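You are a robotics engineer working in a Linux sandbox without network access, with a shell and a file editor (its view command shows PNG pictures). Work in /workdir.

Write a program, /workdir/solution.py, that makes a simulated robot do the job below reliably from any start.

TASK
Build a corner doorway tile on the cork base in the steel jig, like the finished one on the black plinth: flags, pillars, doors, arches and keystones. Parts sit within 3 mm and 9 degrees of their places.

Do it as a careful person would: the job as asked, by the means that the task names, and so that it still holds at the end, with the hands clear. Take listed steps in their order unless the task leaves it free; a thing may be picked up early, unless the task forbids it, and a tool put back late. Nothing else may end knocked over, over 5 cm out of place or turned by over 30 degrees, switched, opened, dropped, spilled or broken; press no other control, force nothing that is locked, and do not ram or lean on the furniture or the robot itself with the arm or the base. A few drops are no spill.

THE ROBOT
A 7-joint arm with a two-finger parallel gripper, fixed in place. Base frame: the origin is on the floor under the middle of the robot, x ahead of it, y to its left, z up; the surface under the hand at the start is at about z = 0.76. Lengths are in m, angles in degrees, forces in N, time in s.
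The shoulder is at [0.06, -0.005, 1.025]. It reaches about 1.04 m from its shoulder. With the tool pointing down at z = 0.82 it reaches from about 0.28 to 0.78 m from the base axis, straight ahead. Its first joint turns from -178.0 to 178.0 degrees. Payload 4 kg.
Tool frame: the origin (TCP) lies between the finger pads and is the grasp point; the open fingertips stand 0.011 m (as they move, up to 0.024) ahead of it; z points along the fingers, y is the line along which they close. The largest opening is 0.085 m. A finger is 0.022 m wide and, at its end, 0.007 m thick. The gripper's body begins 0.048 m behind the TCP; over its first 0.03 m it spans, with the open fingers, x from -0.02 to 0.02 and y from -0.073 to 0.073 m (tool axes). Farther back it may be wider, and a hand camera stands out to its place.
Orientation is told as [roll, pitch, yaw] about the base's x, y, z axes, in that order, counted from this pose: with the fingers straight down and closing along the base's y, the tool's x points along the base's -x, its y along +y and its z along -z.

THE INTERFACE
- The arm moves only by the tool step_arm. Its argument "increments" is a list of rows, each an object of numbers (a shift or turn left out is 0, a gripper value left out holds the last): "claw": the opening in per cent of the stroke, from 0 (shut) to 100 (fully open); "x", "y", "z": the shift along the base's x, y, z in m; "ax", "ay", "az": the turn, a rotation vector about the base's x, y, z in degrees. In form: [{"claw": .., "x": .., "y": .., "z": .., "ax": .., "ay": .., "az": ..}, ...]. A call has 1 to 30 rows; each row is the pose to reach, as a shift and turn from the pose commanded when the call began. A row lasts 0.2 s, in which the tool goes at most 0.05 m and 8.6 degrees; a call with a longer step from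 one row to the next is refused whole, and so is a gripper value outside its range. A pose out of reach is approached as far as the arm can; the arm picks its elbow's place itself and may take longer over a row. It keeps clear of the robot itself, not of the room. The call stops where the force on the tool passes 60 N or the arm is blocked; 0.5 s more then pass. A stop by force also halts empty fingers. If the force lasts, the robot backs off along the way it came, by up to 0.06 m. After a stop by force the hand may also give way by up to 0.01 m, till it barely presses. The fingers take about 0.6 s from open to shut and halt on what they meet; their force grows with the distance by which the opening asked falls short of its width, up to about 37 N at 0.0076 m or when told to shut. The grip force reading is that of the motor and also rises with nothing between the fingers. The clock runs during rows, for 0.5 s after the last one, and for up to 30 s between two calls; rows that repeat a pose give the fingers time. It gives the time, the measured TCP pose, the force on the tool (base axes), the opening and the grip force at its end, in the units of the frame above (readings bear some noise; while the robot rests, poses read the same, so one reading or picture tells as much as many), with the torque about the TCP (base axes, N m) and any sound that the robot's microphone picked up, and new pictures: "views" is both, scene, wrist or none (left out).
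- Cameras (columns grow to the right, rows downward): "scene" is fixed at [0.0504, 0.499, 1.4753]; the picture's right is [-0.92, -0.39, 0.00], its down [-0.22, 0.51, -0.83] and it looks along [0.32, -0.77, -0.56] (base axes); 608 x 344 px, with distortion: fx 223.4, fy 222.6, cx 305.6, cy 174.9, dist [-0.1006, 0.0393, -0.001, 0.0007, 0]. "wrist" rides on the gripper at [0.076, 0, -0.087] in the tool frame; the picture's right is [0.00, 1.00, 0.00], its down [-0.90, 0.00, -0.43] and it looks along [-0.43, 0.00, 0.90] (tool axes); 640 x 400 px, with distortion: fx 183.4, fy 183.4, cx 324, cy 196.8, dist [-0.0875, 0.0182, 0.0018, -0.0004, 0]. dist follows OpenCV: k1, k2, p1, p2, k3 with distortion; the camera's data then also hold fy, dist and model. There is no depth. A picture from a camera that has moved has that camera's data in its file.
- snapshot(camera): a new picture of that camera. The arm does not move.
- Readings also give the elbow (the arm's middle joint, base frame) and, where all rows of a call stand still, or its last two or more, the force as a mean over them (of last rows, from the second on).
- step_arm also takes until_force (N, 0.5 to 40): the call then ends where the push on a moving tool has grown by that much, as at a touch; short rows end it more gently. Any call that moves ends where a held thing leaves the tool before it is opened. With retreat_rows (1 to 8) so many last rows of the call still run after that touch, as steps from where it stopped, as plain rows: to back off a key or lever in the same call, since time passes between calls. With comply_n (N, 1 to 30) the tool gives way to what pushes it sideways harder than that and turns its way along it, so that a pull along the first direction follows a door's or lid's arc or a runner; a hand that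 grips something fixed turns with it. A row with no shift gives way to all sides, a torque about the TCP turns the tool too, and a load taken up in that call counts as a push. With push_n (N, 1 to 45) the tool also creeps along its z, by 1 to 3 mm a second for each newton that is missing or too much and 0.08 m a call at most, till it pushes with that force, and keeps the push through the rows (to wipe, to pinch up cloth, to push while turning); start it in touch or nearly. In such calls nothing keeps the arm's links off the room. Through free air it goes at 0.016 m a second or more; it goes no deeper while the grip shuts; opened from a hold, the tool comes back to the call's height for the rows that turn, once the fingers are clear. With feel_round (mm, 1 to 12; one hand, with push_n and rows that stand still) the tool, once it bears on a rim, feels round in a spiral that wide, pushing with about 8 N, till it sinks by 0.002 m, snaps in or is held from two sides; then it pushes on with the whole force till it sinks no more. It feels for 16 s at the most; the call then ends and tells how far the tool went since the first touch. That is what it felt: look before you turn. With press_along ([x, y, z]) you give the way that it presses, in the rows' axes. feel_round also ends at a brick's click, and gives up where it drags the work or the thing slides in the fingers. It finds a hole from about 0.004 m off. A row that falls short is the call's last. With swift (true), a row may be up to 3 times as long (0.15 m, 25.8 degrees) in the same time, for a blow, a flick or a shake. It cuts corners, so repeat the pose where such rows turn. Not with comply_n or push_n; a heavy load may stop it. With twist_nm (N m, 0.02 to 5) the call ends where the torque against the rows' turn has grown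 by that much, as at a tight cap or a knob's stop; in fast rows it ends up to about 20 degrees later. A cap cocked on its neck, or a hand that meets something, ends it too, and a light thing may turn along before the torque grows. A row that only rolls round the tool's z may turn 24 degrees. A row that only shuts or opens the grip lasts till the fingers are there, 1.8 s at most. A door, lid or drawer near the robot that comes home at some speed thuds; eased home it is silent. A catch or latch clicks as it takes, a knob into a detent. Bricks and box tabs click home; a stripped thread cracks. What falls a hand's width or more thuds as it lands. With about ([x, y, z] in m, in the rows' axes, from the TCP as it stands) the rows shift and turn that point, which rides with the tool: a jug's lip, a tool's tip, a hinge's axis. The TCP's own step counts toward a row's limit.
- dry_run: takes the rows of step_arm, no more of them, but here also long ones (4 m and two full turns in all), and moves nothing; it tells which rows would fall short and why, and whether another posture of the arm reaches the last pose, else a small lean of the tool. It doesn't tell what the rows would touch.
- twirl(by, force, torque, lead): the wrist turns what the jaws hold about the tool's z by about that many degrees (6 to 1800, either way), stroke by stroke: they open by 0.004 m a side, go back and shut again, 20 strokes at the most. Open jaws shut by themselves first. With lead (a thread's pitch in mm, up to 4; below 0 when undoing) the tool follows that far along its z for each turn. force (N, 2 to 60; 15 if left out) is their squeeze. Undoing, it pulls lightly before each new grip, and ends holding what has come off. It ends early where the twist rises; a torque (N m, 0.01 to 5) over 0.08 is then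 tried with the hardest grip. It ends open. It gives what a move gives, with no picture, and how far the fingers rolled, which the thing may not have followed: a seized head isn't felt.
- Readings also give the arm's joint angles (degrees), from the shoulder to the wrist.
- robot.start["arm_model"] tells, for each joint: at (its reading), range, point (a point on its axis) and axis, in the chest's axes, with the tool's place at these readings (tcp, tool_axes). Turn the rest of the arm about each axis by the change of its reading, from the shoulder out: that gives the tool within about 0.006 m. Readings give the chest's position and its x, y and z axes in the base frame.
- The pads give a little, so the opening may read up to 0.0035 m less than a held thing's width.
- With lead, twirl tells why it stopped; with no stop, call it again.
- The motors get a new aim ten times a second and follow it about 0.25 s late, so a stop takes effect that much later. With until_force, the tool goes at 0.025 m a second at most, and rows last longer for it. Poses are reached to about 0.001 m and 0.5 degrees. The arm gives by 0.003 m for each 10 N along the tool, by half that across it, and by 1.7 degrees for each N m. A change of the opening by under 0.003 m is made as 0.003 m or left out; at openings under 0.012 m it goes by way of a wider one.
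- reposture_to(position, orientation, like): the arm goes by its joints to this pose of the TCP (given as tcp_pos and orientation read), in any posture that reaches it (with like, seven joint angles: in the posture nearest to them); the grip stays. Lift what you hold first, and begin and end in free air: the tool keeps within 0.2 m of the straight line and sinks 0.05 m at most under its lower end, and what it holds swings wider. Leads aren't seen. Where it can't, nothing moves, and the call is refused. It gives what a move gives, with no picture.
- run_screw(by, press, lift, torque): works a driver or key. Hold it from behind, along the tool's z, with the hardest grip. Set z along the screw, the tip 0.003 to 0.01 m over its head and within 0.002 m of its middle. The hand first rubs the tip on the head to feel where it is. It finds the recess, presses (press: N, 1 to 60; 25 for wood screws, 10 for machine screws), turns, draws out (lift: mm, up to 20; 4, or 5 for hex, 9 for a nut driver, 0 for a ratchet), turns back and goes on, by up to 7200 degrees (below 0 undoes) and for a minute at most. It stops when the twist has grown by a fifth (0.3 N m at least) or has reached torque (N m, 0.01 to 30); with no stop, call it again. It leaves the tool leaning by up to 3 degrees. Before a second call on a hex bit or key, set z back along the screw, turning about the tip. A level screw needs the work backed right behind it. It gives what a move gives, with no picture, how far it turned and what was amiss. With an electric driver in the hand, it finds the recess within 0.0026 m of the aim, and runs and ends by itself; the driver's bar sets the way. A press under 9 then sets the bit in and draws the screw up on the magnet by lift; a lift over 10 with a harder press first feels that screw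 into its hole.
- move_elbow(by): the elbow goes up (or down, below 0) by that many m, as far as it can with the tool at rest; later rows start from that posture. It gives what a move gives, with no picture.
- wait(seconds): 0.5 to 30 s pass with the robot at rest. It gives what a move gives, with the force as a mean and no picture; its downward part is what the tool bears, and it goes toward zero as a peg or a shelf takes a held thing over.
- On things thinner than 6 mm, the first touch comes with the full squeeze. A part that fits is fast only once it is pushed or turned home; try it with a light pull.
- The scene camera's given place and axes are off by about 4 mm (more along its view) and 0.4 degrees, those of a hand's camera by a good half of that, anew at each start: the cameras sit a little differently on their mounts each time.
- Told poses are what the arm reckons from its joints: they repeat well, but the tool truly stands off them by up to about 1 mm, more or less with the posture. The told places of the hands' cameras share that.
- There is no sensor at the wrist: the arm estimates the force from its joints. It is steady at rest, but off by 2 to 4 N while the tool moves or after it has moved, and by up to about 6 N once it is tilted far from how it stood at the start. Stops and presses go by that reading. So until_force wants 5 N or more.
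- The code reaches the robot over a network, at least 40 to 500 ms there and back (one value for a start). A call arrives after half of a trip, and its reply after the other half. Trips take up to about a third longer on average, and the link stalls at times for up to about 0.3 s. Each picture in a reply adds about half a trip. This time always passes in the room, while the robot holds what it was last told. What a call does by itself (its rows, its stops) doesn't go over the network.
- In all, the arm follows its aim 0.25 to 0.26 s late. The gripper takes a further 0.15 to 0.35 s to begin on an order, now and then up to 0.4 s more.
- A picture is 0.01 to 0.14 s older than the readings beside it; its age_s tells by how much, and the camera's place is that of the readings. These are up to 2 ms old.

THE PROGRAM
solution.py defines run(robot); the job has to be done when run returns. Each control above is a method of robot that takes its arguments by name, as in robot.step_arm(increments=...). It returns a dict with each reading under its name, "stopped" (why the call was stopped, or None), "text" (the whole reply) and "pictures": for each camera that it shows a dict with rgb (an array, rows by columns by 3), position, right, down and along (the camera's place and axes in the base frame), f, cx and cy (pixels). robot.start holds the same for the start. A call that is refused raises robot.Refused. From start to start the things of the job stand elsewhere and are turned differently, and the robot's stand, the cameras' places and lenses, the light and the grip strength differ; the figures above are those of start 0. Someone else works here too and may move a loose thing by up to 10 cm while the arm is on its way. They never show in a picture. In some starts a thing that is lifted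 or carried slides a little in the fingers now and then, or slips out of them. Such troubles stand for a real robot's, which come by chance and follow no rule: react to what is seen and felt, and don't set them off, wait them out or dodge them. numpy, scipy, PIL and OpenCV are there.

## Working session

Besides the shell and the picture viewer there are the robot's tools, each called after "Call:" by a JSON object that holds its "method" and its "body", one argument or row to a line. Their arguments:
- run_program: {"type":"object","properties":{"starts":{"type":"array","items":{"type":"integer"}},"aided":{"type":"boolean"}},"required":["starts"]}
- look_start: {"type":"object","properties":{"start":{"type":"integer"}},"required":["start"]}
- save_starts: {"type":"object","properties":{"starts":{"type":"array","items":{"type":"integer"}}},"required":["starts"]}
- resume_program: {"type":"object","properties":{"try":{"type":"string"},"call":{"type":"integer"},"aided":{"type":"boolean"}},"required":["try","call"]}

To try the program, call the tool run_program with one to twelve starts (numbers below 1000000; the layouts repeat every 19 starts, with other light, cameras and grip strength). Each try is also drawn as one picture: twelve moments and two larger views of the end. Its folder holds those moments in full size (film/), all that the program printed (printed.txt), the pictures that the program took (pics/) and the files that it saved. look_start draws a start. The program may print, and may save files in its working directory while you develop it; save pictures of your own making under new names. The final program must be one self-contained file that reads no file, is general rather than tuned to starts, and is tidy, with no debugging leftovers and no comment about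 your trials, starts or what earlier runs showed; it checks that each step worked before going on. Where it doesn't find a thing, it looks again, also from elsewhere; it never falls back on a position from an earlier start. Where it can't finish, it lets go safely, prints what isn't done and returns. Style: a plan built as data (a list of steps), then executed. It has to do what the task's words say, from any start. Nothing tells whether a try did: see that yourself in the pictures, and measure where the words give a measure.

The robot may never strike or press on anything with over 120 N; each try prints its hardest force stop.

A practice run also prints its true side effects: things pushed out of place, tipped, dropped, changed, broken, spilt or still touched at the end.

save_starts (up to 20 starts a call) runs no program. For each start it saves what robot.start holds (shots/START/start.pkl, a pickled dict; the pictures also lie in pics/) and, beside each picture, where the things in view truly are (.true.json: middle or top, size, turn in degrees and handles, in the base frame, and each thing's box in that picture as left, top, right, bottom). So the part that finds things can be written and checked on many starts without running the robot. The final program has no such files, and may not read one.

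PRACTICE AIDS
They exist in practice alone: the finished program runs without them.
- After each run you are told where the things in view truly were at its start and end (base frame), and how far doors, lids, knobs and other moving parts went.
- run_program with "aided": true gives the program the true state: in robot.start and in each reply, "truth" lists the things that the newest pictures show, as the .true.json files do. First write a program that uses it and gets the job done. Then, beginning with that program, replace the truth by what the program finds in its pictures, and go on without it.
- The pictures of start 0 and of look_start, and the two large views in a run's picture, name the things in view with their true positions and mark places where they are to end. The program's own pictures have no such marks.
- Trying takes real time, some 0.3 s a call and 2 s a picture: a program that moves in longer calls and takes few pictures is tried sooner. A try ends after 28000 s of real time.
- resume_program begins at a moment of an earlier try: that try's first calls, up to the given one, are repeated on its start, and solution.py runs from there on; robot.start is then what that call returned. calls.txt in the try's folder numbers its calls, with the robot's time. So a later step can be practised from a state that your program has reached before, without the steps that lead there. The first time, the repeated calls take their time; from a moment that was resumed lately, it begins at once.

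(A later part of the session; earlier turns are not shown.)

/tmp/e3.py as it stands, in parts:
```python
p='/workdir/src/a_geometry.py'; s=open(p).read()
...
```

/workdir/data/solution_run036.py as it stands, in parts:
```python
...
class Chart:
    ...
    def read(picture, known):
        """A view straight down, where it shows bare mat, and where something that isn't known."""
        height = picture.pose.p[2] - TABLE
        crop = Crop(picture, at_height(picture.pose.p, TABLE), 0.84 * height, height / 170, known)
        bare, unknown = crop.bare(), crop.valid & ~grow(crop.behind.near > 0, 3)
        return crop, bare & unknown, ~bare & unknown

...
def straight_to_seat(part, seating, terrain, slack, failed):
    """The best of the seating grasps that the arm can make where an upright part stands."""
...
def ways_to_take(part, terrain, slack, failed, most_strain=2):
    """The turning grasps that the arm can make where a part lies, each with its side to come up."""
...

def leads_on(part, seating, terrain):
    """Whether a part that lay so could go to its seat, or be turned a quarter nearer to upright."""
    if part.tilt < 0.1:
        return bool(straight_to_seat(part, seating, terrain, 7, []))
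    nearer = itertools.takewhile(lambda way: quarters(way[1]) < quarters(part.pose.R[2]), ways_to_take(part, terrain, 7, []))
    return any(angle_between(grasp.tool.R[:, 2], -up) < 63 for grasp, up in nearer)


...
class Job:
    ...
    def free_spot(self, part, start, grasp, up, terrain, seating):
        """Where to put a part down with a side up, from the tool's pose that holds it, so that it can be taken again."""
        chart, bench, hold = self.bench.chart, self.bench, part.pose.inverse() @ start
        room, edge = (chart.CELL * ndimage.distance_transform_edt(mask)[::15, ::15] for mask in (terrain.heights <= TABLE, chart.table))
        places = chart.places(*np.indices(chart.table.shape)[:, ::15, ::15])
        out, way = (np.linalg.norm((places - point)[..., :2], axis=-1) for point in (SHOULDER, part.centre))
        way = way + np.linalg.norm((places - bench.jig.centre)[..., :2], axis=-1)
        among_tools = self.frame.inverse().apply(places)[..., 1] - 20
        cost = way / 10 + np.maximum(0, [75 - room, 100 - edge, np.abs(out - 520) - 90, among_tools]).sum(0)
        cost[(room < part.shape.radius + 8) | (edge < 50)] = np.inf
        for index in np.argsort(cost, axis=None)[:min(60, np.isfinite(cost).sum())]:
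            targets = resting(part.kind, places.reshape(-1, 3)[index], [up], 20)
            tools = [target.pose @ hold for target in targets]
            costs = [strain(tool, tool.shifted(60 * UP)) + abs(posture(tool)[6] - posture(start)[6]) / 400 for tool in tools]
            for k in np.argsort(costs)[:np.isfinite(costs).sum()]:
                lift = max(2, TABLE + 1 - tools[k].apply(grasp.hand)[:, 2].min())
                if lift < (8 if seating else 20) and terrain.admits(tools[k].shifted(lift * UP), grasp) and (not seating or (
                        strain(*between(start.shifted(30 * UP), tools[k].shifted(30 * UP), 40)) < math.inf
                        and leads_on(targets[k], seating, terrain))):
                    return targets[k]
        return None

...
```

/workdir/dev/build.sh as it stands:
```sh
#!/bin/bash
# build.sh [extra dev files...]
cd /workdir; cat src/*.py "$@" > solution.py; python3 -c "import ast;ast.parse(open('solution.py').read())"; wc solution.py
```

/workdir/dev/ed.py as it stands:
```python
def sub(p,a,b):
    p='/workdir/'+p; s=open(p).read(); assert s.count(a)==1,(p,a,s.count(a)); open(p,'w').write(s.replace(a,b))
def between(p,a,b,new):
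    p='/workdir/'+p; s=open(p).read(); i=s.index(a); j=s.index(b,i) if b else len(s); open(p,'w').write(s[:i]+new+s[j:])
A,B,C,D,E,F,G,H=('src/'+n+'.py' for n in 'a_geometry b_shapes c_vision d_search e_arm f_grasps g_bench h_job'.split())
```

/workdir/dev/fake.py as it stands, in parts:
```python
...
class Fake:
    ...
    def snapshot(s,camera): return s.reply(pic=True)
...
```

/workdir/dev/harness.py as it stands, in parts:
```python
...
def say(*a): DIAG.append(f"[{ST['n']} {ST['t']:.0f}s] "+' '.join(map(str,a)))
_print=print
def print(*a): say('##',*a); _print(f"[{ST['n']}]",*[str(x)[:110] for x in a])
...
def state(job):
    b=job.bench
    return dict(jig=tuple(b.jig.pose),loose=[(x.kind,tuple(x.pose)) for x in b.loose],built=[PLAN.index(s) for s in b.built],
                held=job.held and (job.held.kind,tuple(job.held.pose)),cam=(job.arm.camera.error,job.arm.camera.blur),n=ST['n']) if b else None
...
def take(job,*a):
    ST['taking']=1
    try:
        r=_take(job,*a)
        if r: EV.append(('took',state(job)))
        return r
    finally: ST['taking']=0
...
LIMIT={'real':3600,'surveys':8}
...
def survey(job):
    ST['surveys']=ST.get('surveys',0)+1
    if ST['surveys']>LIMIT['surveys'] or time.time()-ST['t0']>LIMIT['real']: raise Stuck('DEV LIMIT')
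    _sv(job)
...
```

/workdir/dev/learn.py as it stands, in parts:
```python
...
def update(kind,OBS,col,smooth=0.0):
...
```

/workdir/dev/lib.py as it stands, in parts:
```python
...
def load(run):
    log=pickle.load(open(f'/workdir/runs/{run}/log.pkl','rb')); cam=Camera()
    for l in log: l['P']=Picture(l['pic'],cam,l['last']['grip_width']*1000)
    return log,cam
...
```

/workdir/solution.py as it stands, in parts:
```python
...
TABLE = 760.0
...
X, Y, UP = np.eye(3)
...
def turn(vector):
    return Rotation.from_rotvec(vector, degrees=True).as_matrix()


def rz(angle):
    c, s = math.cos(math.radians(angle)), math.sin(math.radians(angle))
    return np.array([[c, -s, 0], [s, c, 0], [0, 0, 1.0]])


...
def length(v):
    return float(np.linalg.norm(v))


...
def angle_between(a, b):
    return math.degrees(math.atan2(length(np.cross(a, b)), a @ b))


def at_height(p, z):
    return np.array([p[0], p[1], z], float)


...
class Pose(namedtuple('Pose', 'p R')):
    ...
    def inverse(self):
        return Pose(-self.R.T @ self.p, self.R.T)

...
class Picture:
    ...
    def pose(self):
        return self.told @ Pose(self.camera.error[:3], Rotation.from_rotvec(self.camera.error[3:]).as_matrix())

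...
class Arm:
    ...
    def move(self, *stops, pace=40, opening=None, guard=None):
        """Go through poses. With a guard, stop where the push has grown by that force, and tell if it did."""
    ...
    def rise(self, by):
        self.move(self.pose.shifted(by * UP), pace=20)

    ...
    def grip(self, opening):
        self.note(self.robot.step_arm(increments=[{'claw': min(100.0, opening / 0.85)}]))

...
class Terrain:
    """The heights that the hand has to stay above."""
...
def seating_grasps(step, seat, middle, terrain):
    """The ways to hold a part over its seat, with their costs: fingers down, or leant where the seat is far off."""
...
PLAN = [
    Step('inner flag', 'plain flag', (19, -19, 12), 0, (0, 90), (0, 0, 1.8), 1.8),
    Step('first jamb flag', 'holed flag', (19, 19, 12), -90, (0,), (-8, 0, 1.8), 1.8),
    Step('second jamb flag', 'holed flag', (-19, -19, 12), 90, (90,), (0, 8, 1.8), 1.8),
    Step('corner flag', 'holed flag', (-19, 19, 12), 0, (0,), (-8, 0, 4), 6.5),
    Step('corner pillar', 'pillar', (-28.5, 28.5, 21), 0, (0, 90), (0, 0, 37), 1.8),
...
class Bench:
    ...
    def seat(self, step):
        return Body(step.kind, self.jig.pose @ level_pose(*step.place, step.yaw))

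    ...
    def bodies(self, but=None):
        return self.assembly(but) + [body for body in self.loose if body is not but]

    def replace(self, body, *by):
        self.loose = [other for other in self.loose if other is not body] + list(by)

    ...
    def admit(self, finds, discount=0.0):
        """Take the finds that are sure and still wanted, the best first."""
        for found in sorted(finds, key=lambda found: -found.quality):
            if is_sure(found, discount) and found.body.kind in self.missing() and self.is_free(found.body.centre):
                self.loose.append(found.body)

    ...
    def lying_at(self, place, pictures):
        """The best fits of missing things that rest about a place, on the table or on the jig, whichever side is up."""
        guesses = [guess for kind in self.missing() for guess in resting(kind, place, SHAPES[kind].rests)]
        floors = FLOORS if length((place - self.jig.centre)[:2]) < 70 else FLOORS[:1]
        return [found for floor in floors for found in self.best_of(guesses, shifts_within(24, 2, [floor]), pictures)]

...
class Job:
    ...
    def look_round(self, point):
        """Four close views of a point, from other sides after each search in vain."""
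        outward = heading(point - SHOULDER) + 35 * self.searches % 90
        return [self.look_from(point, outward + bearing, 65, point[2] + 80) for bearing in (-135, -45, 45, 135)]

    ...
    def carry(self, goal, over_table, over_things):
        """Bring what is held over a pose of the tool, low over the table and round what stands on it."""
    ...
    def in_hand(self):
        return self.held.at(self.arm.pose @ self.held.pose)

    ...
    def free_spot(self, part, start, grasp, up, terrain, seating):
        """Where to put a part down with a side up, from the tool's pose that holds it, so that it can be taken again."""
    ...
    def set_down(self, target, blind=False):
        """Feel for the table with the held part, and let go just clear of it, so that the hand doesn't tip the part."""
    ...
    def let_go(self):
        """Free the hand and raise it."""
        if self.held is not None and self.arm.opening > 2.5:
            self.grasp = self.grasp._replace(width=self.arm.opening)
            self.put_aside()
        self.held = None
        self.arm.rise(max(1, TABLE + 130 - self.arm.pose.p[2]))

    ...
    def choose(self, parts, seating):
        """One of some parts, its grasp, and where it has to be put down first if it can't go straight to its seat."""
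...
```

View /tmp/a.png

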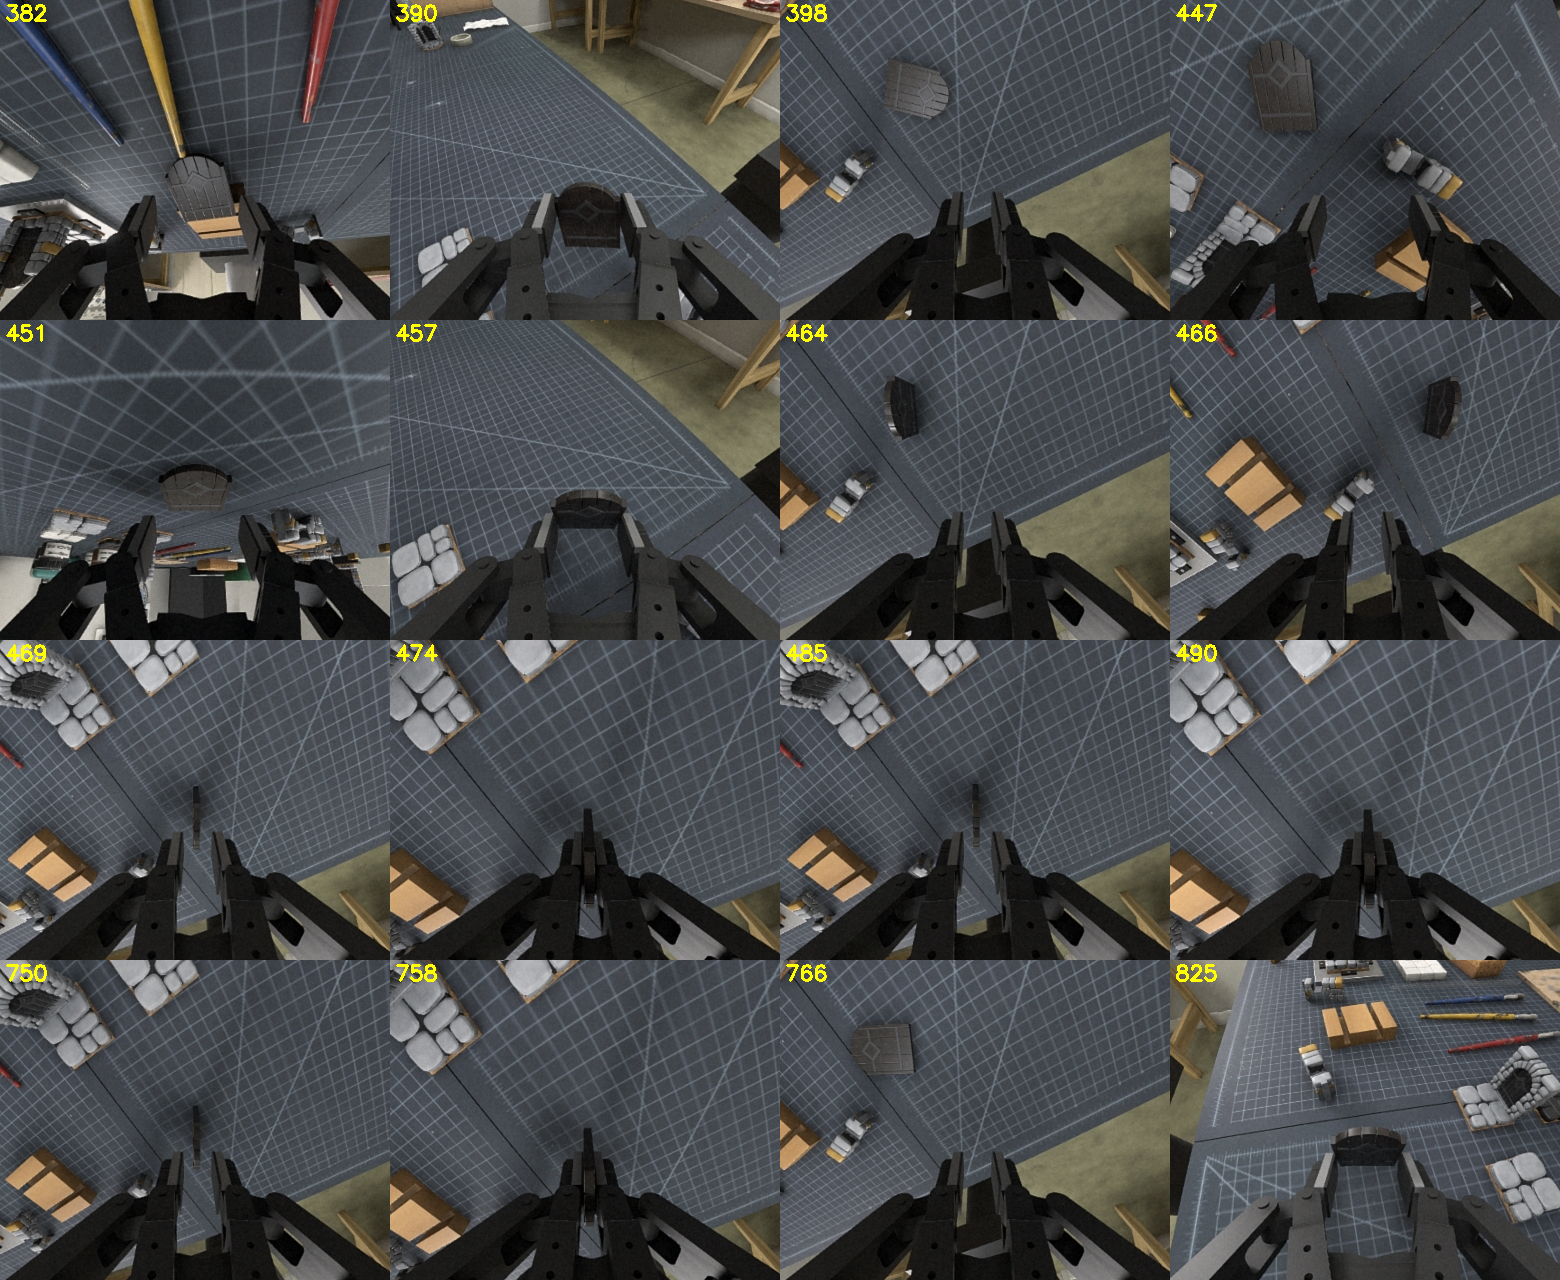

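```bash
cd /workdir; cat > /tmp/e.py <<'E'
exec(open('/workdir/dev/ed.py').read())
sub(F,"def leads_on(part, seating, terrain):","def leads_on(part, seating, terrain, failed):")
sub(F,"        return bool(straight_to_seat(part, seating, terrain, 7, []))","        return bool(straight_to_seat(part, seating, terrain, 7, failed))")
sub(F,"ways_to_take(part, terrain, 7, []))","ways_to_take(part, terrain, 7, failed))")
sub(H,"leads_on(targets[k], seating, terrain))","leads_on(targets[k], seating, terrain, self.failed))")
E
python3 /tmp/e.py; awk '{d=$2-p; p=$2; if (($1>=342&&$1<=356)||($1>=408&&$1<=419)||($1>=765)||($1>=425&&$1<=435)) printf "%s %s %.1f; ", $1,$4,d}' runs/036_start473/calls.txt; echo; cat dev/harness.py dev/stand.py dev/resume.py dev/drops2.py
```

```text
342 step_arm 1.8; 343 step_arm 0.8; 344 step_arm 0.9; 345 step_arm 0.9; 346 step_arm 1.0; 347 step_arm 1.8; 348 step_arm 6.4; 349 snapshot 0.2; 350 step_arm 1.4; 351 step_arm 2.6; 352 step_arm 0.9; 353 step_arm 1.2; 354 step_arm 1.5; 355 step_arm 1.2; 356 step_arm 5.1; 408 step_arm 1.5; 409 step_arm 0.9; 410 step_arm 1.0; 411 step_arm 2.0; 412 step_arm 5.8; 413 snapshot 0.2; 414 step_arm 1.6; 415 step_arm 1.9; 416 step_arm 0.8; 417 step_arm 1.3; 418 step_arm 2.1; 419 step_arm 5.6; 425 step_arm 1.4; 426 step_arm 2.9; 427 step_arm 1.4; 428 step_arm 1.4; 429 snapshot 0.1; 430 step_arm 1.5; 431 step_arm 1.7; 432 step_arm 0.9; 433 step_arm 1.3; 434 step_arm 2.0; 435 step_arm 2.5; 765 step_arm 1.5; 766 step_arm 0.8; 767 step_arm 0.9; 768 step_arm 1.1; 769 step_arm 1.9; 770 step_arm 4.9; 771 snapshot 0.1; 772 step_arm 1.7; 773 step_arm 1.8; 774 step_arm 0.8; 775 step_arm 1.6; 776 step_arm 2.2; 777 step_arm 1.1; 


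# ======== dev harness
import pickle, time, traceback, os
cv2.setNumThreads(1)
np.set_printoptions(precision=1, suppress=True, linewidth=200)
KIND={'holed floor flag':'holed flag','plain floor flag':'plain flag','corner pillar':'pillar','door jamb':'jamb','plank door':'door','stone arch':'arch','ochre keystone':'keystone','steel tile jig':'jig','slotted parts holder':'holder'}
LOG=[]; EV=[]; ST={'t':0,'n':0,'truth':None}; DIAG=[]
def wrap(angle, period=360.0): return (angle + period / 2) % period - period / 2
def say(*a): DIAG.append(f"[{ST['n']} {ST['t']:.0f}s] "+' '.join(map(str,a)))
_print=print
def print(*a): say('##',*a); _print(f"[{ST['n']}]",*[str(x)[:110] for x in a])
class Spy:
    def __init__(s,r): s.r=r; s.start=r.start; s.Refused=r.Refused; LOG.append(('start',{},r.start))
    def __getattr__(s,name):
        def call(**kw):
            r=getattr(s.r,name)(**kw); ST['n']+=1; ST['t']=r.get('time_s',ST['t']); LOG.append((name,kw,r))
            if r.get('truth'): ST['truth']=r['truth']
            if r.get('sound'): say('sound',r['sound'])
            return r
        return call
def state(job):
    b=job.bench
    return dict(jig=tuple(b.jig.pose),loose=[(x.kind,tuple(x.pose)) for x in b.loose],built=[PLAN.index(s) for s in b.built],
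                held=job.held and (job.held.kind,tuple(job.held.pose)),cam=(job.arm.camera.error,job.arm.camera.blur),n=ST['n']) if b else None
def vs_truth(body):
    c=[t for t in ST['truth'] or [] if KIND.get(t['name'])==body.kind]
    if not c: return ''
    t=min(c,key=lambda t:length(np.array(t['centre'])*1000-body.centre))
    return f"truth d {np.array(t['centre'])*1000-body.centre} yaw {wrap(t['yaw']-heading(body.pose.R[:,0])):.1f} tilt {t['tilt']}"
def wrapm(cls,name,after):
    f=getattr(cls,name)
    def g(self,*a,**k):
        t0=time.process_time(); r=f(self,*a,**k); after(self,r,time.process_time()-t0,*a,**k); return r
    setattr(cls,name,g)
LAST={}
_fit=fit
def fit(*a):
    LAST['fit']=r=_fit(*a); return r
def jf(job,body): return job.bench.jig.pose.inverse().apply(body.centre).round()
JOB=[]
def a_survey(job,r,dt):
    say('survey',f'{dt:.0f}s cpu','missing',job.bench.missing(),'built',len(job.bench.built),'cam',job.arm.camera.error*[1,1,1,57,57,57],f'{job.arm.camera.blur:.2f}',[(b.kind[:3],*map(int,jf(job,b)),round(b.tilt)) for b in job.bench.loose if b.tilt>.1]); EV.append(('survey',state(job)))
wrapm(Job,'survey',a_survey)
wrapm(Job,'choose',lambda job,r,dt,parts,seating: r and say('==',job.left_to_do()[0].name,f'{dt:.1f}s','at',jf(job,r[1]),f'r {length((r[1].centre-SHOULDER)[:2]):.0f}','up',r[1].pose.R[2],'slack',r[2].slack,f'direct lean {angle_between(r[2].tool.R[:,2],-UP):.0f}' if r[3] is None else f"turn: close {r[2].tool.R[:,1]} slants {angle_between((r[1].pose@r[2].tool).R[:,2],-UP):.0f} {angle_between((r[3].pose@r[2].tool).R[:,2],-UP):.0f} -> up {r[3].pose.R[2]} at {jf(job,r[3])}"))
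wrapm(Bench,'reconsider',lambda b,r,dt,body,views: ST.get('taking') and (say('  examine',f'q {r.quality:.2f} moved',r.body.centre-body.centre,f'{length(turn_between(body.pose.R,r.body.pose.R)):.1f}',vs_truth(r.body)),EV.append(('examine',state(JOB[0]),(r.body.kind,tuple(r.body.pose))))))
wrapm(Job,'take',lambda job,r,dt,part,grasp: r and say('  took',f'w {job.arm.opening:.1f}','hold-nominal',job.held.centre-grasp.tool.inverse().apply(part.shape.centre)))
_take=Job.take
def take(job,*a):
    ST['taking']=1
    try:
        r=_take(job,*a)
        if r: EV.append(('took',state(job)))
        return r
    finally: ST['taking']=0
Job.take=take
wrapm(Chart,'suspects',lambda c,r,dt,*a: say('  suspects',*[JOB[0].bench.jig.pose.inverse().apply(p).round() for p in r]))
wrapm(Job,'drag_clear',lambda job,r,dt,part: say('  DRAG from',jf(job,part),'tool z',job.bench.jig.pose.R.T@job.arm.pose.R[:,2],'forces',[l[2].get('ft_force') for l in LOG[-3:]],[l[2].get('tcp_pos') for l in LOG[-3:]],[l[2].get('stopped') for l in LOG[-3:]]))
wrapm(Job,'press',lambda job,r,dt,step: say('  PRESS'))
wrapm(Job,'insert',lambda job,r,dt,step: r or print('regrasp',step.name))
LIMIT={'real':3600,'surveys':8}
_sv=Job.survey
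def survey(job):
    ST['surveys']=ST.get('surveys',0)+1
    if ST['surveys']>LIMIT['surveys'] or time.time()-ST['t0']>LIMIT['real']: raise Stuck('DEV LIMIT')
    _sv(job)
Job.survey=survey
_rj=Bench.refit_jig
def refit_jig(b,*a,**k):
    j=b.jig
    try: _rj(b,*a,**k)
    finally: say('  jig',f"q {LAST['fit'].quality:.2f}",b.jig.pose.p-j.pose.p,f'{turn_between(j.pose.R,b.jig.pose.R)[2]:.1f} z {b.jig.pose.p[2]-TABLE:.1f}')
Bench.refit_jig=refit_jig
_mh=Job.measure_hold
def measure_hold(job,p):
    h=job.held; st=state(job); LAST['like']=[]
    try: _mh(job,p)
    finally:
        step=job.left_to_do()[0]
        say('  hold','same' if length(job.held.pose.p-h.pose.p)<.01 else 'CHANGED',(job.held.pose.p-h.pose.p)[[0,2]],f'{turn_between(h.pose.R,job.held.pose.R)[1]:.1f}','to seat',job.in_hand().centre-job.bench.seat(step).centre,vs_truth(job.in_hand())); EV.append(('hold',st,state(job)))
Job.measure_hold=measure_hold
_fi=Arm.feel_in
def feel_in(arm,w):
    p,t=arm.pose.p,ST['t']; job=JOB[0]; d=job.in_hand().centre-job.bench.seat(job.left_to_do()[0]).centre; _fi(arm,w); say('  FEEL',w,'from',d,'went',arm.pose.R.T@(arm.pose.p-p),f"{ST['t']-t:.0f}s")
Arm.feel_in=feel_in
wrapm(Bench,'misplacement',lambda b,r,dt,step,views: (say('  sits',step.name,f'q {r[0].quality:.2f}',b.jig.pose.R.T@(r[0].body.centre-b.seat(step).centre),f'{r[2]:.1f}',vs_truth(b.seat(step)) if len(views)==2 else ''),EV.append(('sits',state(JOB[0]),PLAN.index(step),len(views)))))
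_id=identify
def identify(guesses,*a,**k):
    r=_id(guesses,*a,**k)
    if len(guesses)>16 and r.quality>.25 and ST['surveys']>1: say('    id',r.body.kind,f'q {r.quality:.2f} g {r.gain:.0f}',jf(JOB[0],r.body),r.body.pose.R[2])
    return r
_build=Job.build
def build(job):
    try: _build(job)
    except Stuck: raise
    except Exception: _print(traceback.format_exc()[-1200:]); say(traceback.format_exc()); raise
Job.build=build
_init=Job.__init__
def init(job,robot): JOB[:]=[job]; _init(job,robot)
Job.__init__=init
_run=run
def run(robot):
    ST['t0']=t0=time.time(); say(os.getcwd(),list(robot.start))
    try: _run(Spy(robot))
    except Exception: _print(traceback.format_exc()[-1500:]); say(traceback.format_exc())
    finally:
        _print(f"calls {ST['n']} sim {ST['t']:.0f}s real {time.time()-t0:.0f}s cpu {time.process_time():.0f}s feels {sum('FEEL' in d for d in DIAG)}")
        if not os.environ.get('REPLAY'):
            pickle.dump((LOG,EV),open('log.pkl','wb')); open('diag.txt','w').write('\n'.join(DIAG)+'\n')
def verdict():
    T=[t for l in LOG[-14:] for t in l[2].get('truth') or []]; J=[t for t in T if t['name']=='steel tile jig']
    if not J: return 'no truth'
    jig=level_pose(J[-1]['centre'][0]*1000,J[-1]['centre'][1]*1000,TABLE,J[-1]['yaw']); out=[]
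    for step in PLAN:
        seat=Body(step.kind,jig@level_pose(*step.place,step.yaw)); c=[t for t in T if KIND.get(t['name'])==step.kind]
        if not c: out.append(step.name+' unseen'); continue
        t=min(c,key=lambda t:length(np.array(t['centre'])*1000-seat.centre)); d=length(np.array(t['centre'])*1000-seat.centre)
        a=abs(wrap(t['yaw']-heading(seat.pose.R[:,0]),{'door':180,'keystone':180,'plain flag':90}.get(step.kind,360)))
        if d>2.5 or a>5 or t['tilt']>5: out.append(f"{step.name} {d:.1f}mm {a:.0f} tilt {t['tilt']}")
    return 'TRUTH '+('; '.join(out)[:300] or 'all seated')+f" | peak force {max(length(l[2].get('ft_force',[0])) for l in LOG):.0f}"
_run2=run
def run(robot):
    _run2(robot); _print(verdict())

# ======== dev: stand a door up again and again
LIMIT.update(surveys=12,real=3000)
def build(job):
    job.survey(); b=job.bench; step=PLAN[7]; res=[]; rng=np.random.default_rng(1)
    for k in range(11):
        try:
            door=min((x for x in b.loose if x.kind=='door'),key=lambda x:abs(x.corners[:,2].min()-TABLE))
            terrain=Terrain(b.chart,b.bodies(),4,12); seating=seating_grasps(step,b.seat(step),b.jig.centre,terrain)
            ground=Terrain(b.chart,b.bodies(but=door),4,0); job.failed.clear(); how='thick'
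            if door.tilt>.1 or k%3==0:
                known,part,grasp,target=job.choose([door],seating); b.replace(known,part); how='thick' if target is None else 'turn' if target.tilt<.1 else 'flat'
            else:
                part=door; how='edge'
                for grasp,up in ways_to_take(door,ground,7,[]):
                    if up[2]>.99 and abs(grasp.tool.R[0,1])>.9 and angle_between(grasp.tool.R[:,2],-UP)>35:
                        target=job.free_spot(door,door.pose@grasp.tool,grasp,up,ground,seating)
                        if target is not None: break
                else:
                    known,part,grasp,target=job.choose([door],seating); b.replace(known,part); how='thick'
            if not job.take(part,grasp): continue
            job.put_aside(seating) if target is None else job.set_down(target)
            job.arm.look(); t=min((t for t in ST['truth'] if t['name']=='plank door'),key=lambda t:length(np.array(t['centre'])*1000-b.loose[-1].centre))
            res.append(f"{how}:{t['tilt']}")
        except Surprise as e:
            res.append('!'+str(e)[:25]); job.let_go(); job.survey()
    _print(' '.join(res))
Job.build=build
def verdict(): return ''
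def peek(job,tag):
    r=job.arm.robot.snapshot(camera='wrist'); c=ST['c']
    t=min((t for t in ST['truth'] if t['name']=='plank door'),key=lambda t:length(np.array(t['centre'])*1000-c))
    say('   PEEK',tag,t['tilt'],t['foot_top_z'],np.array(t['centre'])*1000-c,t['yaw'],'tool',job.arm.pose.p-c,f'{job.arm.opening:.1f}',job.arm.force)
def set_down(self,target,blind=False):
    arm=self.arm; ST['c']=target.centre
    self.carry(target.pose @ self.held.pose.inverse(), 14)
    self.measure_hold(arm.look()); 
    goal = target.pose @ self.held.pose.inverse()
    arm.move(Pose(at_height(goal.p, max(arm.pose.p[2], goal.p[2] + 8)), goal.R), pace=20)
    arm.move(goal.shifted(-6 * UP), pace=5, guard=5)
    arm.rise(0.6); peek(self,'risen')
    part=self.in_hand(); w=max(self.grasp.width, arm.opening)
    if w>14: arm.grip(w-2); arm.grip(w+1.5); peek(self,'ajar')
    arm.grip(min(self.grasp.opening, w + 8)); peek(self,'open')
    self.held = None
    depth = part.corners[:, 2].max() - arm.pose.apply(hand_points(round(arm.opening)))[:, 2].min()
    arm.move(arm.pose.shifted(-way_in(arm.pose) * (max(depth, 0) + 12)), pace=10); peek(self,'away')
    self.bench.loose.append(target)
Job.set_down=set_down

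# ======== dev: go on from the state in an earlier log
FROM='/workdir/runs/018_start308/log.pkl'
_init2=Job.__init__
def init2(job,robot):
    log,ev=pickle.load(open(FROM,'rb')); rs=robot.start; robot.start=log[0][2]; _init2(job,robot); robot.start=rs; job.arm.note(robot.wait(seconds=0.5))
    S=[e[1] for e in ev if e[0]=='survey']; cam=job.arm.camera; cam.error,cam.blur=S[0]['cam']
    def bench_of(st):
        b=Bench(Body('jig',Pose(*st['jig']))); b.loose=[Body(k,Pose(*p)) for k,p in st['loose']]; b.built=[PLAN[k] for k in st['built']]; return b
    ns=[k for k in range(1,S[0]['n']+1) if 'wrist' in (log[k][2].get('pictures') or {})]
    pics=[Picture(log[k][2]['pictures']['wrist'],cam,85) for k in ns]; k=next(i for i in range(len(pics)) if i>=7 and abs(pics[i].tool.p[2]-925)<4); pics=pics[k-8:k+15]
    b0=bench_of(S[0]); chart=Chart(b0.jig.pose.p,pics); chart.first_views,chart.first_known=pics[8:],b0.bodies(); chart.carve(pics,b0.bodies())
    job.bench=bench_of(S[-1]); job.bench.chart=chart; job.frame=b0.jig.pose; ST['surveys']=1
Job.__init__=init2

# ======== dev: let parts fall on purpose
LIMIT.update(surveys=12,real=4200)
_carry=Job.carry
def carry(job,goal,*margins):
    if 'rng' not in ST:
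        ST['rng']=np.random.default_rng(int(abs(LOG[0][2]['tcp_pos'][0]*1e4)+abs(LOG[0][2]['pictures']['wrist']['f']*100)))
        g=ST['rng']; ST['drops']={int(g.choice(c)) for c in g.permutation(np.array(([0,1,2,3],[4,5,6],[7,8],[9,10],[11,12]),object))[:4]}; say('drops',ST['drops'])
    k=PLAN.index(job.left_to_do()[0])
    if k not in ST['drops'] or length((goal.p-job.arm.pose.p)[:2])<40 or length((goal.p-job.bench.jig.centre)[:2])>60: return _carry(job,goal,*margins)
    ST['drops'].remove(k); robot=job.arm.robot; real=robot.step_arm
    def step_arm(increments):
        if length((job.arm.pose.p+1000*np.array([increments[-1][a] for a in 'xyz'])-goal.p)[:2])>3: return real(increments=increments)
        del robot.step_arm
        i=max(1,len(increments)-1-int(ST['rng'].integers(0,5))); rows=[dict(r) for r in increments[:i+3]]; rows[min(i,len(rows)-1)]['claw']=(job.arm.opening+7)/.85
        r=real(increments=rows); say('DROP',job.held.kind,'row',i,'of',len(increments),'at',job.bench.jig.pose.inverse().apply(np.array(r['tcp_pos'])*1000).round())
        return dict(real(increments=[{'claw':0}]),stopped='DROP TEST')
    robot.step_arm=step_arm
    _carry(job,goal,*margins)
Job.carry=carry
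```

```bash
cd /workdir; python3 - <<'E'
import pickle
log,ev=pickle.load(open('runs/034_start442/log.pkl','rb'))
print([t for l in log for t in l[2].get('truth') or [] if t['name']=='plank door'][-1])
E
cat > dev/stand2.py <<'E'

# ======== dev: lay a door flat and stand it up again and again
LIMIT.update(surveys=4,real=1200)
def door_truth(c): return min((t for t in ST['truth'] if t['name']=='plank door'),key=lambda t:length(np.array(t['centre'])*1000-c),default=None)
def peek(job,tag,c):
    job.arm.robot.snapshot(camera='wrist'); t=door_truth(c)
    if t: say('   PEEK',tag,'tilt',t['tilt'],'foot',round(t['foot_top_z'][0]*1000-TABLE,1),np.array(t['centre'])*1000-c,f'w {job.arm.opening:.1f}',job.arm.force)
    return t and t['tilt']
_release=Job.release
def release(job):
    c=job.in_hand().centre
    if ST.get('standing'): ST['before']=peek(job,'before',c); EV.append(('release',state(job)))
    _release(job)
Job.release=release
def find(job,place):
    b=job.bench; b.loose=[x for x in b.loose if x.kind!='door' or x.in_holder]
    b.admit(b.lying_at(place,job.look_round(place)[:4]),0.1)
    return next(x for x in b.loose if x.kind=='door' and not x.in_holder)
def build(job):
    job.survey(); b=job.bench; step=PLAN[7]; res=[]; rng=np.random.default_rng(int(job.arm.pose.p[0]*100)); arm=job.arm
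    door=next(x for x in b.loose if x.kind=='door')
    for k in range(22):
        if time.time()-ST['t0']>420: break
        try:
            seating=seating_grasps(step,b.seat(step),b.jig.centre,Terrain(b.chart,b.bodies(),4,12)); job.failed.clear()
            known,part,grasp,target=job.choose([door],seating); b.replace(known,part)
            if not job.take(part,grasp): door=min((x for x in b.loose if x.kind=='door'),key=lambda x:length(x.centre-part.centre)); continue
            if target is None:
                target=job.free_spot(job.in_hand(),arm.pose,grasp,UP,Terrain(b.chart,b.bodies(),4),seating)
                goal=target.pose@job.held.pose.inverse(); goal=Pose(goal.p,rz(rng.uniform(-40,40))@goal.R); job.carry(goal,8,26)
                sign=rng.choice([-1,1]); arm.move(Pose(arm.pose.p-3*UP,turn(sign*22*arm.pose.R[:,0])@arm.pose.R)); c=job.in_hand().centre
                arm.grip(70); job.held=None; arm.rise(60); door=find(job,at_height(c,TABLE+3)-sign*18*np.cross(UP,arm.pose.R[:,0]))
            else:
                ST['standing']=1; job.set_down(target); ST['standing']=0; after=peek(job,'after',target.centre)
                res.append(f"{angle_between((part.pose@grasp.tool).R[:,2],-UP):.0f}/{target.tilt:.0f}:{ST['before']}>{after}"); door=target
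                if after is None or abs(after-target.tilt)>20: door=find(job,at_height(target.centre,TABLE+3))
        except (Surprise,StopIteration) as e:
            ST['standing']=0; res.append('!'+str(e)[:25]); job.let_go(); job.survey(); door=min((x for x in b.loose if x.kind=='door'),key=lambda x:x.in_holder)
    _print(' '.join(res))
Job.build=build
def verdict(): return ''
E
dev/build.sh dev/harness.py dev/stand2.py; python3 -c "import runpy;runpy.run_path('solution.py');print('loads')"
```

```text
{'name': 'plank door', 'centre': [0.268, -0.55, 0.811], 'size': [0.044, 0.006, 0.06], 'yaw': 177.0, 'tilt': 0, 'foot_top_z': [0.781, 0.841]}
  2032  11518 111681 solution.py
loads
```

Call:
{"method": "run_program", "body": {
  "starts": [473,461,464,468],
  "aided": true
}}

```text
start 473: the program ran to its end; ended at 348 s after 200 calls; force stops 0; side effects: none; picture: runs/037_start473/film.png
truly, at the start (base frame, m): holed floor flag middle [0.407, -0.36, 0.764], turned -29.0 degrees; holed floor flag middle [0.443, -0.604, 0.764], turned 70.0 degrees; holed floor flag middle [0.203, -0.34, 0.764], turned 77.0 degrees; plain floor flag middle [0.397, -0.457, 0.764], turned -87.0 degrees; corner pillar middle [0.008, -0.345, 0.798], turned -83.0 degrees; door jamb middle [0.406, -0.294, 0.788], turned 78.0 degrees; door jamb middle [0.423, -0.506, 0.788], turned 46.0 degrees; plank door middle [0.074, -0.489, 0.795], turned -176.0 degrees; plank door middle [0.071, -0.447, 0.795], turned -176.0 degrees; stone arch middle [0.164, -0.428, 0.774], turned -99.0 degrees; stone arch middle [-0.011, -0.41, 0.774], turned 15.0 degrees; ochre keystone middle [0.336, -0.339, 0.768], turned 56.0 degrees; ochre keystone middle [0.468, -0.409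, 0.768], turned 29.0 degrees; steel tile jig middle [0.27, -0.475, 0.777], turned 180.0 degrees; slotted parts holder middle [0.072, -0.468, 0.769], turned -176.0 degrees; rough plaster cast middle [0.25, -0.61, 0.766], turned 180.0 degrees
truly, at the end (base frame, m): holed floor flag middle [0.407, -0.36, 0.764], turned -29.0 degrees; holed floor flag middle [0.443, -0.604, 0.764], turned 70.0 degrees; holed floor flag middle [0.203, -0.34, 0.764], turned 77.0 degrees; plain floor flag middle [0.397, -0.457, 0.764], turned -87.0 degrees; corner pillar middle [0.008, -0.345, 0.798], turned -83.0 degrees; door jamb middle [0.406, -0.294, 0.788], turned 78.0 degrees; door jamb middle [0.423, -0.506, 0.788], turned 46.0 degrees; plank door middle [-0.137, -0.422, 0.763], turned 64.0 degrees; plank door middle [0.071, -0.447, 0.795], turned -175.0 degrees; stone arch middle [0.164, -0.428, 0.774], turned -99.0 degrees; stone arch middle [-0.011, -0.41, 0.774], turned 15.0 degrees; ochre keystone middle [0.336, -0.339, 0.768], turned 56.0 degrees; ochre keystone middle [0.468, -0.409, 0.768], turned 29.0 degrees; single doorway tile middle [-0.075, -0.58, 0.789], turned 180.0 degrees; grey floor tile middle [-0.16, -0.58, 0.764], turned -175.0 degrees; slotted parts holder middle [0.072, -0.468, 0.769], turned -175.0 degrees
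[199] Stopped: the door is not in the fingers as it should be.
[200] Not done: inner flag, first jamb flag, second jamb flag, corner flag, corner pillar, first jamb, second jamb, 
calls 200 sim 348s real 370s cpu 126s feels 0

start 461: the program ran to its end; ended at 101 s after 50 calls; force stops 0; side effects: none; picture: runs/037_start461/film.png
truly, at the start (base frame, m): holed floor flag middle [0.457, -0.651, 0.764], turned -7.0 degrees; holed floor flag middle [0.361, -0.643, 0.764], turned -161.0 degrees; holed floor flag middle [0.382, -0.435, 0.764], turned -99.0 degrees; plain floor flag middle [0.424, -0.56, 0.764], turned -107.0 degrees; corner pillar middle [0.01, -0.405, 0.798], turned -155.0 degrees; door jamb middle [-0.101, -0.361, 0.788], turned -178.0 degrees; door jamb middle [0.122, -0.375, 0.788], turned -70.0 degrees; plank door middle [0.046, -0.51, 0.795], turned 144.0 degrees; plank door middle [0.071, -0.477, 0.795], turned 144.0 degrees; stone arch middle [0.231, -0.401, 0.774], turned 163.0 degrees; stone arch middle [0.07, -0.378, 0.774], turned -102.0 degrees; ochre keystone middle [0.16, -0.414, 0.768], turned 76.0 degrees; ochre keystone middle [0.478, -0.592, 0.768], turned -136.0 degrees; finished sample tile middle [0.575, -0.505, 0.818], turned 180.0 degrees
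truly, at the end (base frame, m): holed floor flag middle [0.457, -0.651, 0.764], turned -7.0 degrees; holed floor flag middle [0.361, -0.643, 0.764], turned -161.0 degrees; holed floor flag middle [0.382, -0.435, 0.764], turned -99.0 degrees; plain floor flag middle [0.424, -0.56, 0.764], turned -107.0 degrees; corner pillar middle [0.01, -0.405, 0.798], turned -155.0 degrees; door jamb middle [-0.101, -0.361, 0.788], turned -178.0 degrees; door jamb middle [0.122, -0.375, 0.788], turned -70.0 degrees; plank door middle [0.046, -0.51, 0.795], turned 144.0 degrees; plank door middle [0.071, -0.477, 0.795], turned 144.0 degrees; stone arch middle [0.231, -0.401, 0.774], turned 163.0 degrees; stone arch middle [0.07, -0.378, 0.774], turned -102.0 degrees; ochre keystone middle [0.16, -0.414, 0.768], turned 76.0 degrees; ochre keystone middle [0.478, -0.592, 0.768], turned -136.0 degrees; slotted parts holder middle [0.058, -0.494, 0.769], turned 144.0 degrees; single doorway tile middle [-0.075, -0.63, 0.789], turned 180.0 degrees; grey floor tile middle [-0.16, -0.63, 0.764], turned -175.0 degrees
[49] Stopped: expected non-negative integer.
[50] Not done: inner flag, first jamb flag, second jamb flag, corner flag, corner pillar, first jamb, second jamb, 
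calls 50 sim 101s real 127s cpu 38s feels 0

start 464: the program ran to its end; ended at 534 s after 313 calls; force stops 0; side effects: none; picture: runs/037_start464/film.png
truly, at the start (base frame, m): holed floor flag middle [0.611, -0.221, 0.764], turned 152.0 degrees; holed floor flag middle [0.378, -0.452, 0.764], turned -14.0 degrees; holed floor flag middle [0.671, -0.302, 0.764], turned -146.0 degrees; plain floor flag middle [0.52, -0.114, 0.764], turned 92.0 degrees; corner pillar middle [0.218, -0.44, 0.798], turned 53.0 degrees; door jamb middle [0.409, -0.196, 0.788], turned 136.0 degrees; door jamb middle [0.19, -0.396, 0.788], turned 42.0 degrees; plank door middle [0.339, -0.364, 0.795], turned -119.0 degrees; plank door middle [0.302, -0.343, 0.795], turned -119.0 degrees; stone arch middle [0.316, -0.481, 0.774], turned 165.0 degrees; stone arch middle [0.344, -0.233, 0.774], turned -2.0 degrees; ochre keystone middle [0.545, -0.201, 0.768], turned 14.0 degrees; ochre keystone middle [0.409, -0.39, 0.768], turned -164.0 degrees; slotted parts holder middle [0.32, -0.353, 0.769], turned -119.0 degrees; steel tile jig middle [0.492, -0.322, 0.777], turned -135.0 degrees; rough plaster cast middle [0.573, -0.431, 0.766], turned -135.0 degrees
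truly, at the end (base frame, m): holed floor flag middle [0.611, -0.221, 0.764], turned 152.0 degrees; holed floor flag middle [0.378, -0.452, 0.764], turned -14.0 degrees; holed floor flag middle [0.671, -0.302, 0.764], turned -146.0 degrees; plain floor flag middle [0.52, -0.114, 0.764], turned 92.0 degrees; corner pillar middle [0.218, -0.44, 0.798], turned 53.0 degrees; door jamb middle [0.409, -0.196, 0.788], turned 136.0 degrees; door jamb middle [0.19, -0.396, 0.788], turned 42.0 degrees; plank door middle [0.228, -0.523, 0.763], turned -37.0 degrees; plank door middle [0.302, -0.343, 0.795], turned -118.0 degrees; stone arch middle [0.316, -0.481, 0.774], turned 165.0 degrees; stone arch middle [0.344, -0.233, 0.774], turned -2.0 degrees; ochre keystone middle [0.545, -0.201, 0.768], turned 14.0 degrees; ochre keystone middle [0.409, -0.39, 0.768], turned -164.0 degrees; slotted parts holder middle [0.32, -0.353, 0.769], turned -118.0 degrees; single doorway tile middle [0.322, -0.64, 0.789], turned -135.0 degrees; grey floor tile middle [0.262, -0.7, 0.764], turned -130.0 degrees
30/0:1>0 60/0:0>0 40/0:0>0 40/0:0>0 0/90:90>90 40/0:0>0
[313] Not done: inner flag, first jamb flag, second jamb flag, corner flag, corner pillar, first jamb, second jamb, 
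calls 313 sim 534s real 426s cpu 73s feels 0

start 468: the program ran to its end; ended at 545 s after 289 calls; force stops 0; side effects: none; picture: runs/037_start468/film.png
truly, at the start (base frame, m): holed floor flag middle [0.215, -0.271, 0.764], turned 155.0 degrees; holed floor flag middle [0.306, -0.188, 0.764], turned -94.0 degrees; holed floor flag middle [0.428, -0.081, 0.764], turned -9.0 degrees; plain floor flag middle [0.546, -0.229, 0.764], turned -3.0 degrees; corner pillar middle [0.271, -0.252, 0.798], turned 149.0 degrees; door jamb middle [0.2, -0.463, 0.788], turned -70.0 degrees; door jamb middle [0.397, -0.143, 0.788], turned 75.0 degrees; plank door middle [0.262, -0.411, 0.795], turned -147.0 degrees; plank door middle [0.239, -0.376, 0.795], turned -147.0 degrees; stone arch middle [0.322, -0.345, 0.774], turned 170.0 degrees; stone arch middle [0.474, -0.029, 0.774], turned 137.0 degrees; ochre keystone middle [0.548, -0.12, 0.768], turned -64.0 degrees; ochre keystone middle [0.63, -0.17, 0.768], turned -41.0 degrees; slotted parts holder middle [0.251, -0.393, 0.769], turned -147.0 degrees; single doorway tile middle [0.251, -0.569, 0.789], turned -135.0 degrees; steel tile jig middle [0.421, -0.251, 0.777], turned -135.0 degrees
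truly, at the end (base frame, m): holed floor flag middle [0.215, -0.271, 0.764], turned 155.0 degrees; holed floor flag middle [0.306, -0.188, 0.764], turned -94.0 degrees; holed floor flag middle [0.428, -0.081, 0.764], turned -9.0 degrees; plain floor flag middle [0.546, -0.229, 0.764], turned -3.0 degrees; corner pillar middle [0.271, -0.252, 0.798], turned 149.0 degrees; door jamb middle [0.2, -0.463, 0.788], turned -70.0 degrees; door jamb middle [0.397, -0.143, 0.788], turned 75.0 degrees; plank door middle [0.09, -0.49, 0.79], turned 120.0 degrees; plank door middle [0.239, -0.376, 0.795], turned -147.0 degrees; stone arch middle [0.322, -0.345, 0.774], turned 170.0 degrees; stone arch middle [0.474, -0.029, 0.774], turned 137.0 degrees; ochre keystone middle [0.548, -0.12, 0.768], turned -64.0 degrees; ochre keystone middle [0.63, -0.17, 0.768], turned -41.0 degrees; grey floor tile middle [0.191, -0.629, 0.764], turned -130.0 degrees; single doorway tile middle [0.251, -0.569, 0.789], turned -135.0 degrees; slotted parts holder middle [0.251, -0.393, 0.769], turned -147.0 degrees
0/90:90>90 40/0:1>0 30/0:0>0 30/0:0>0 30/0:1>0 30/0:0>0
[289] Not done: inner flag, first jamb flag, second jamb flag, corner flag, corner pillar, first jamb, second jamb, 
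calls 289 sim 545s real 447s cpu 92s feels 0
```

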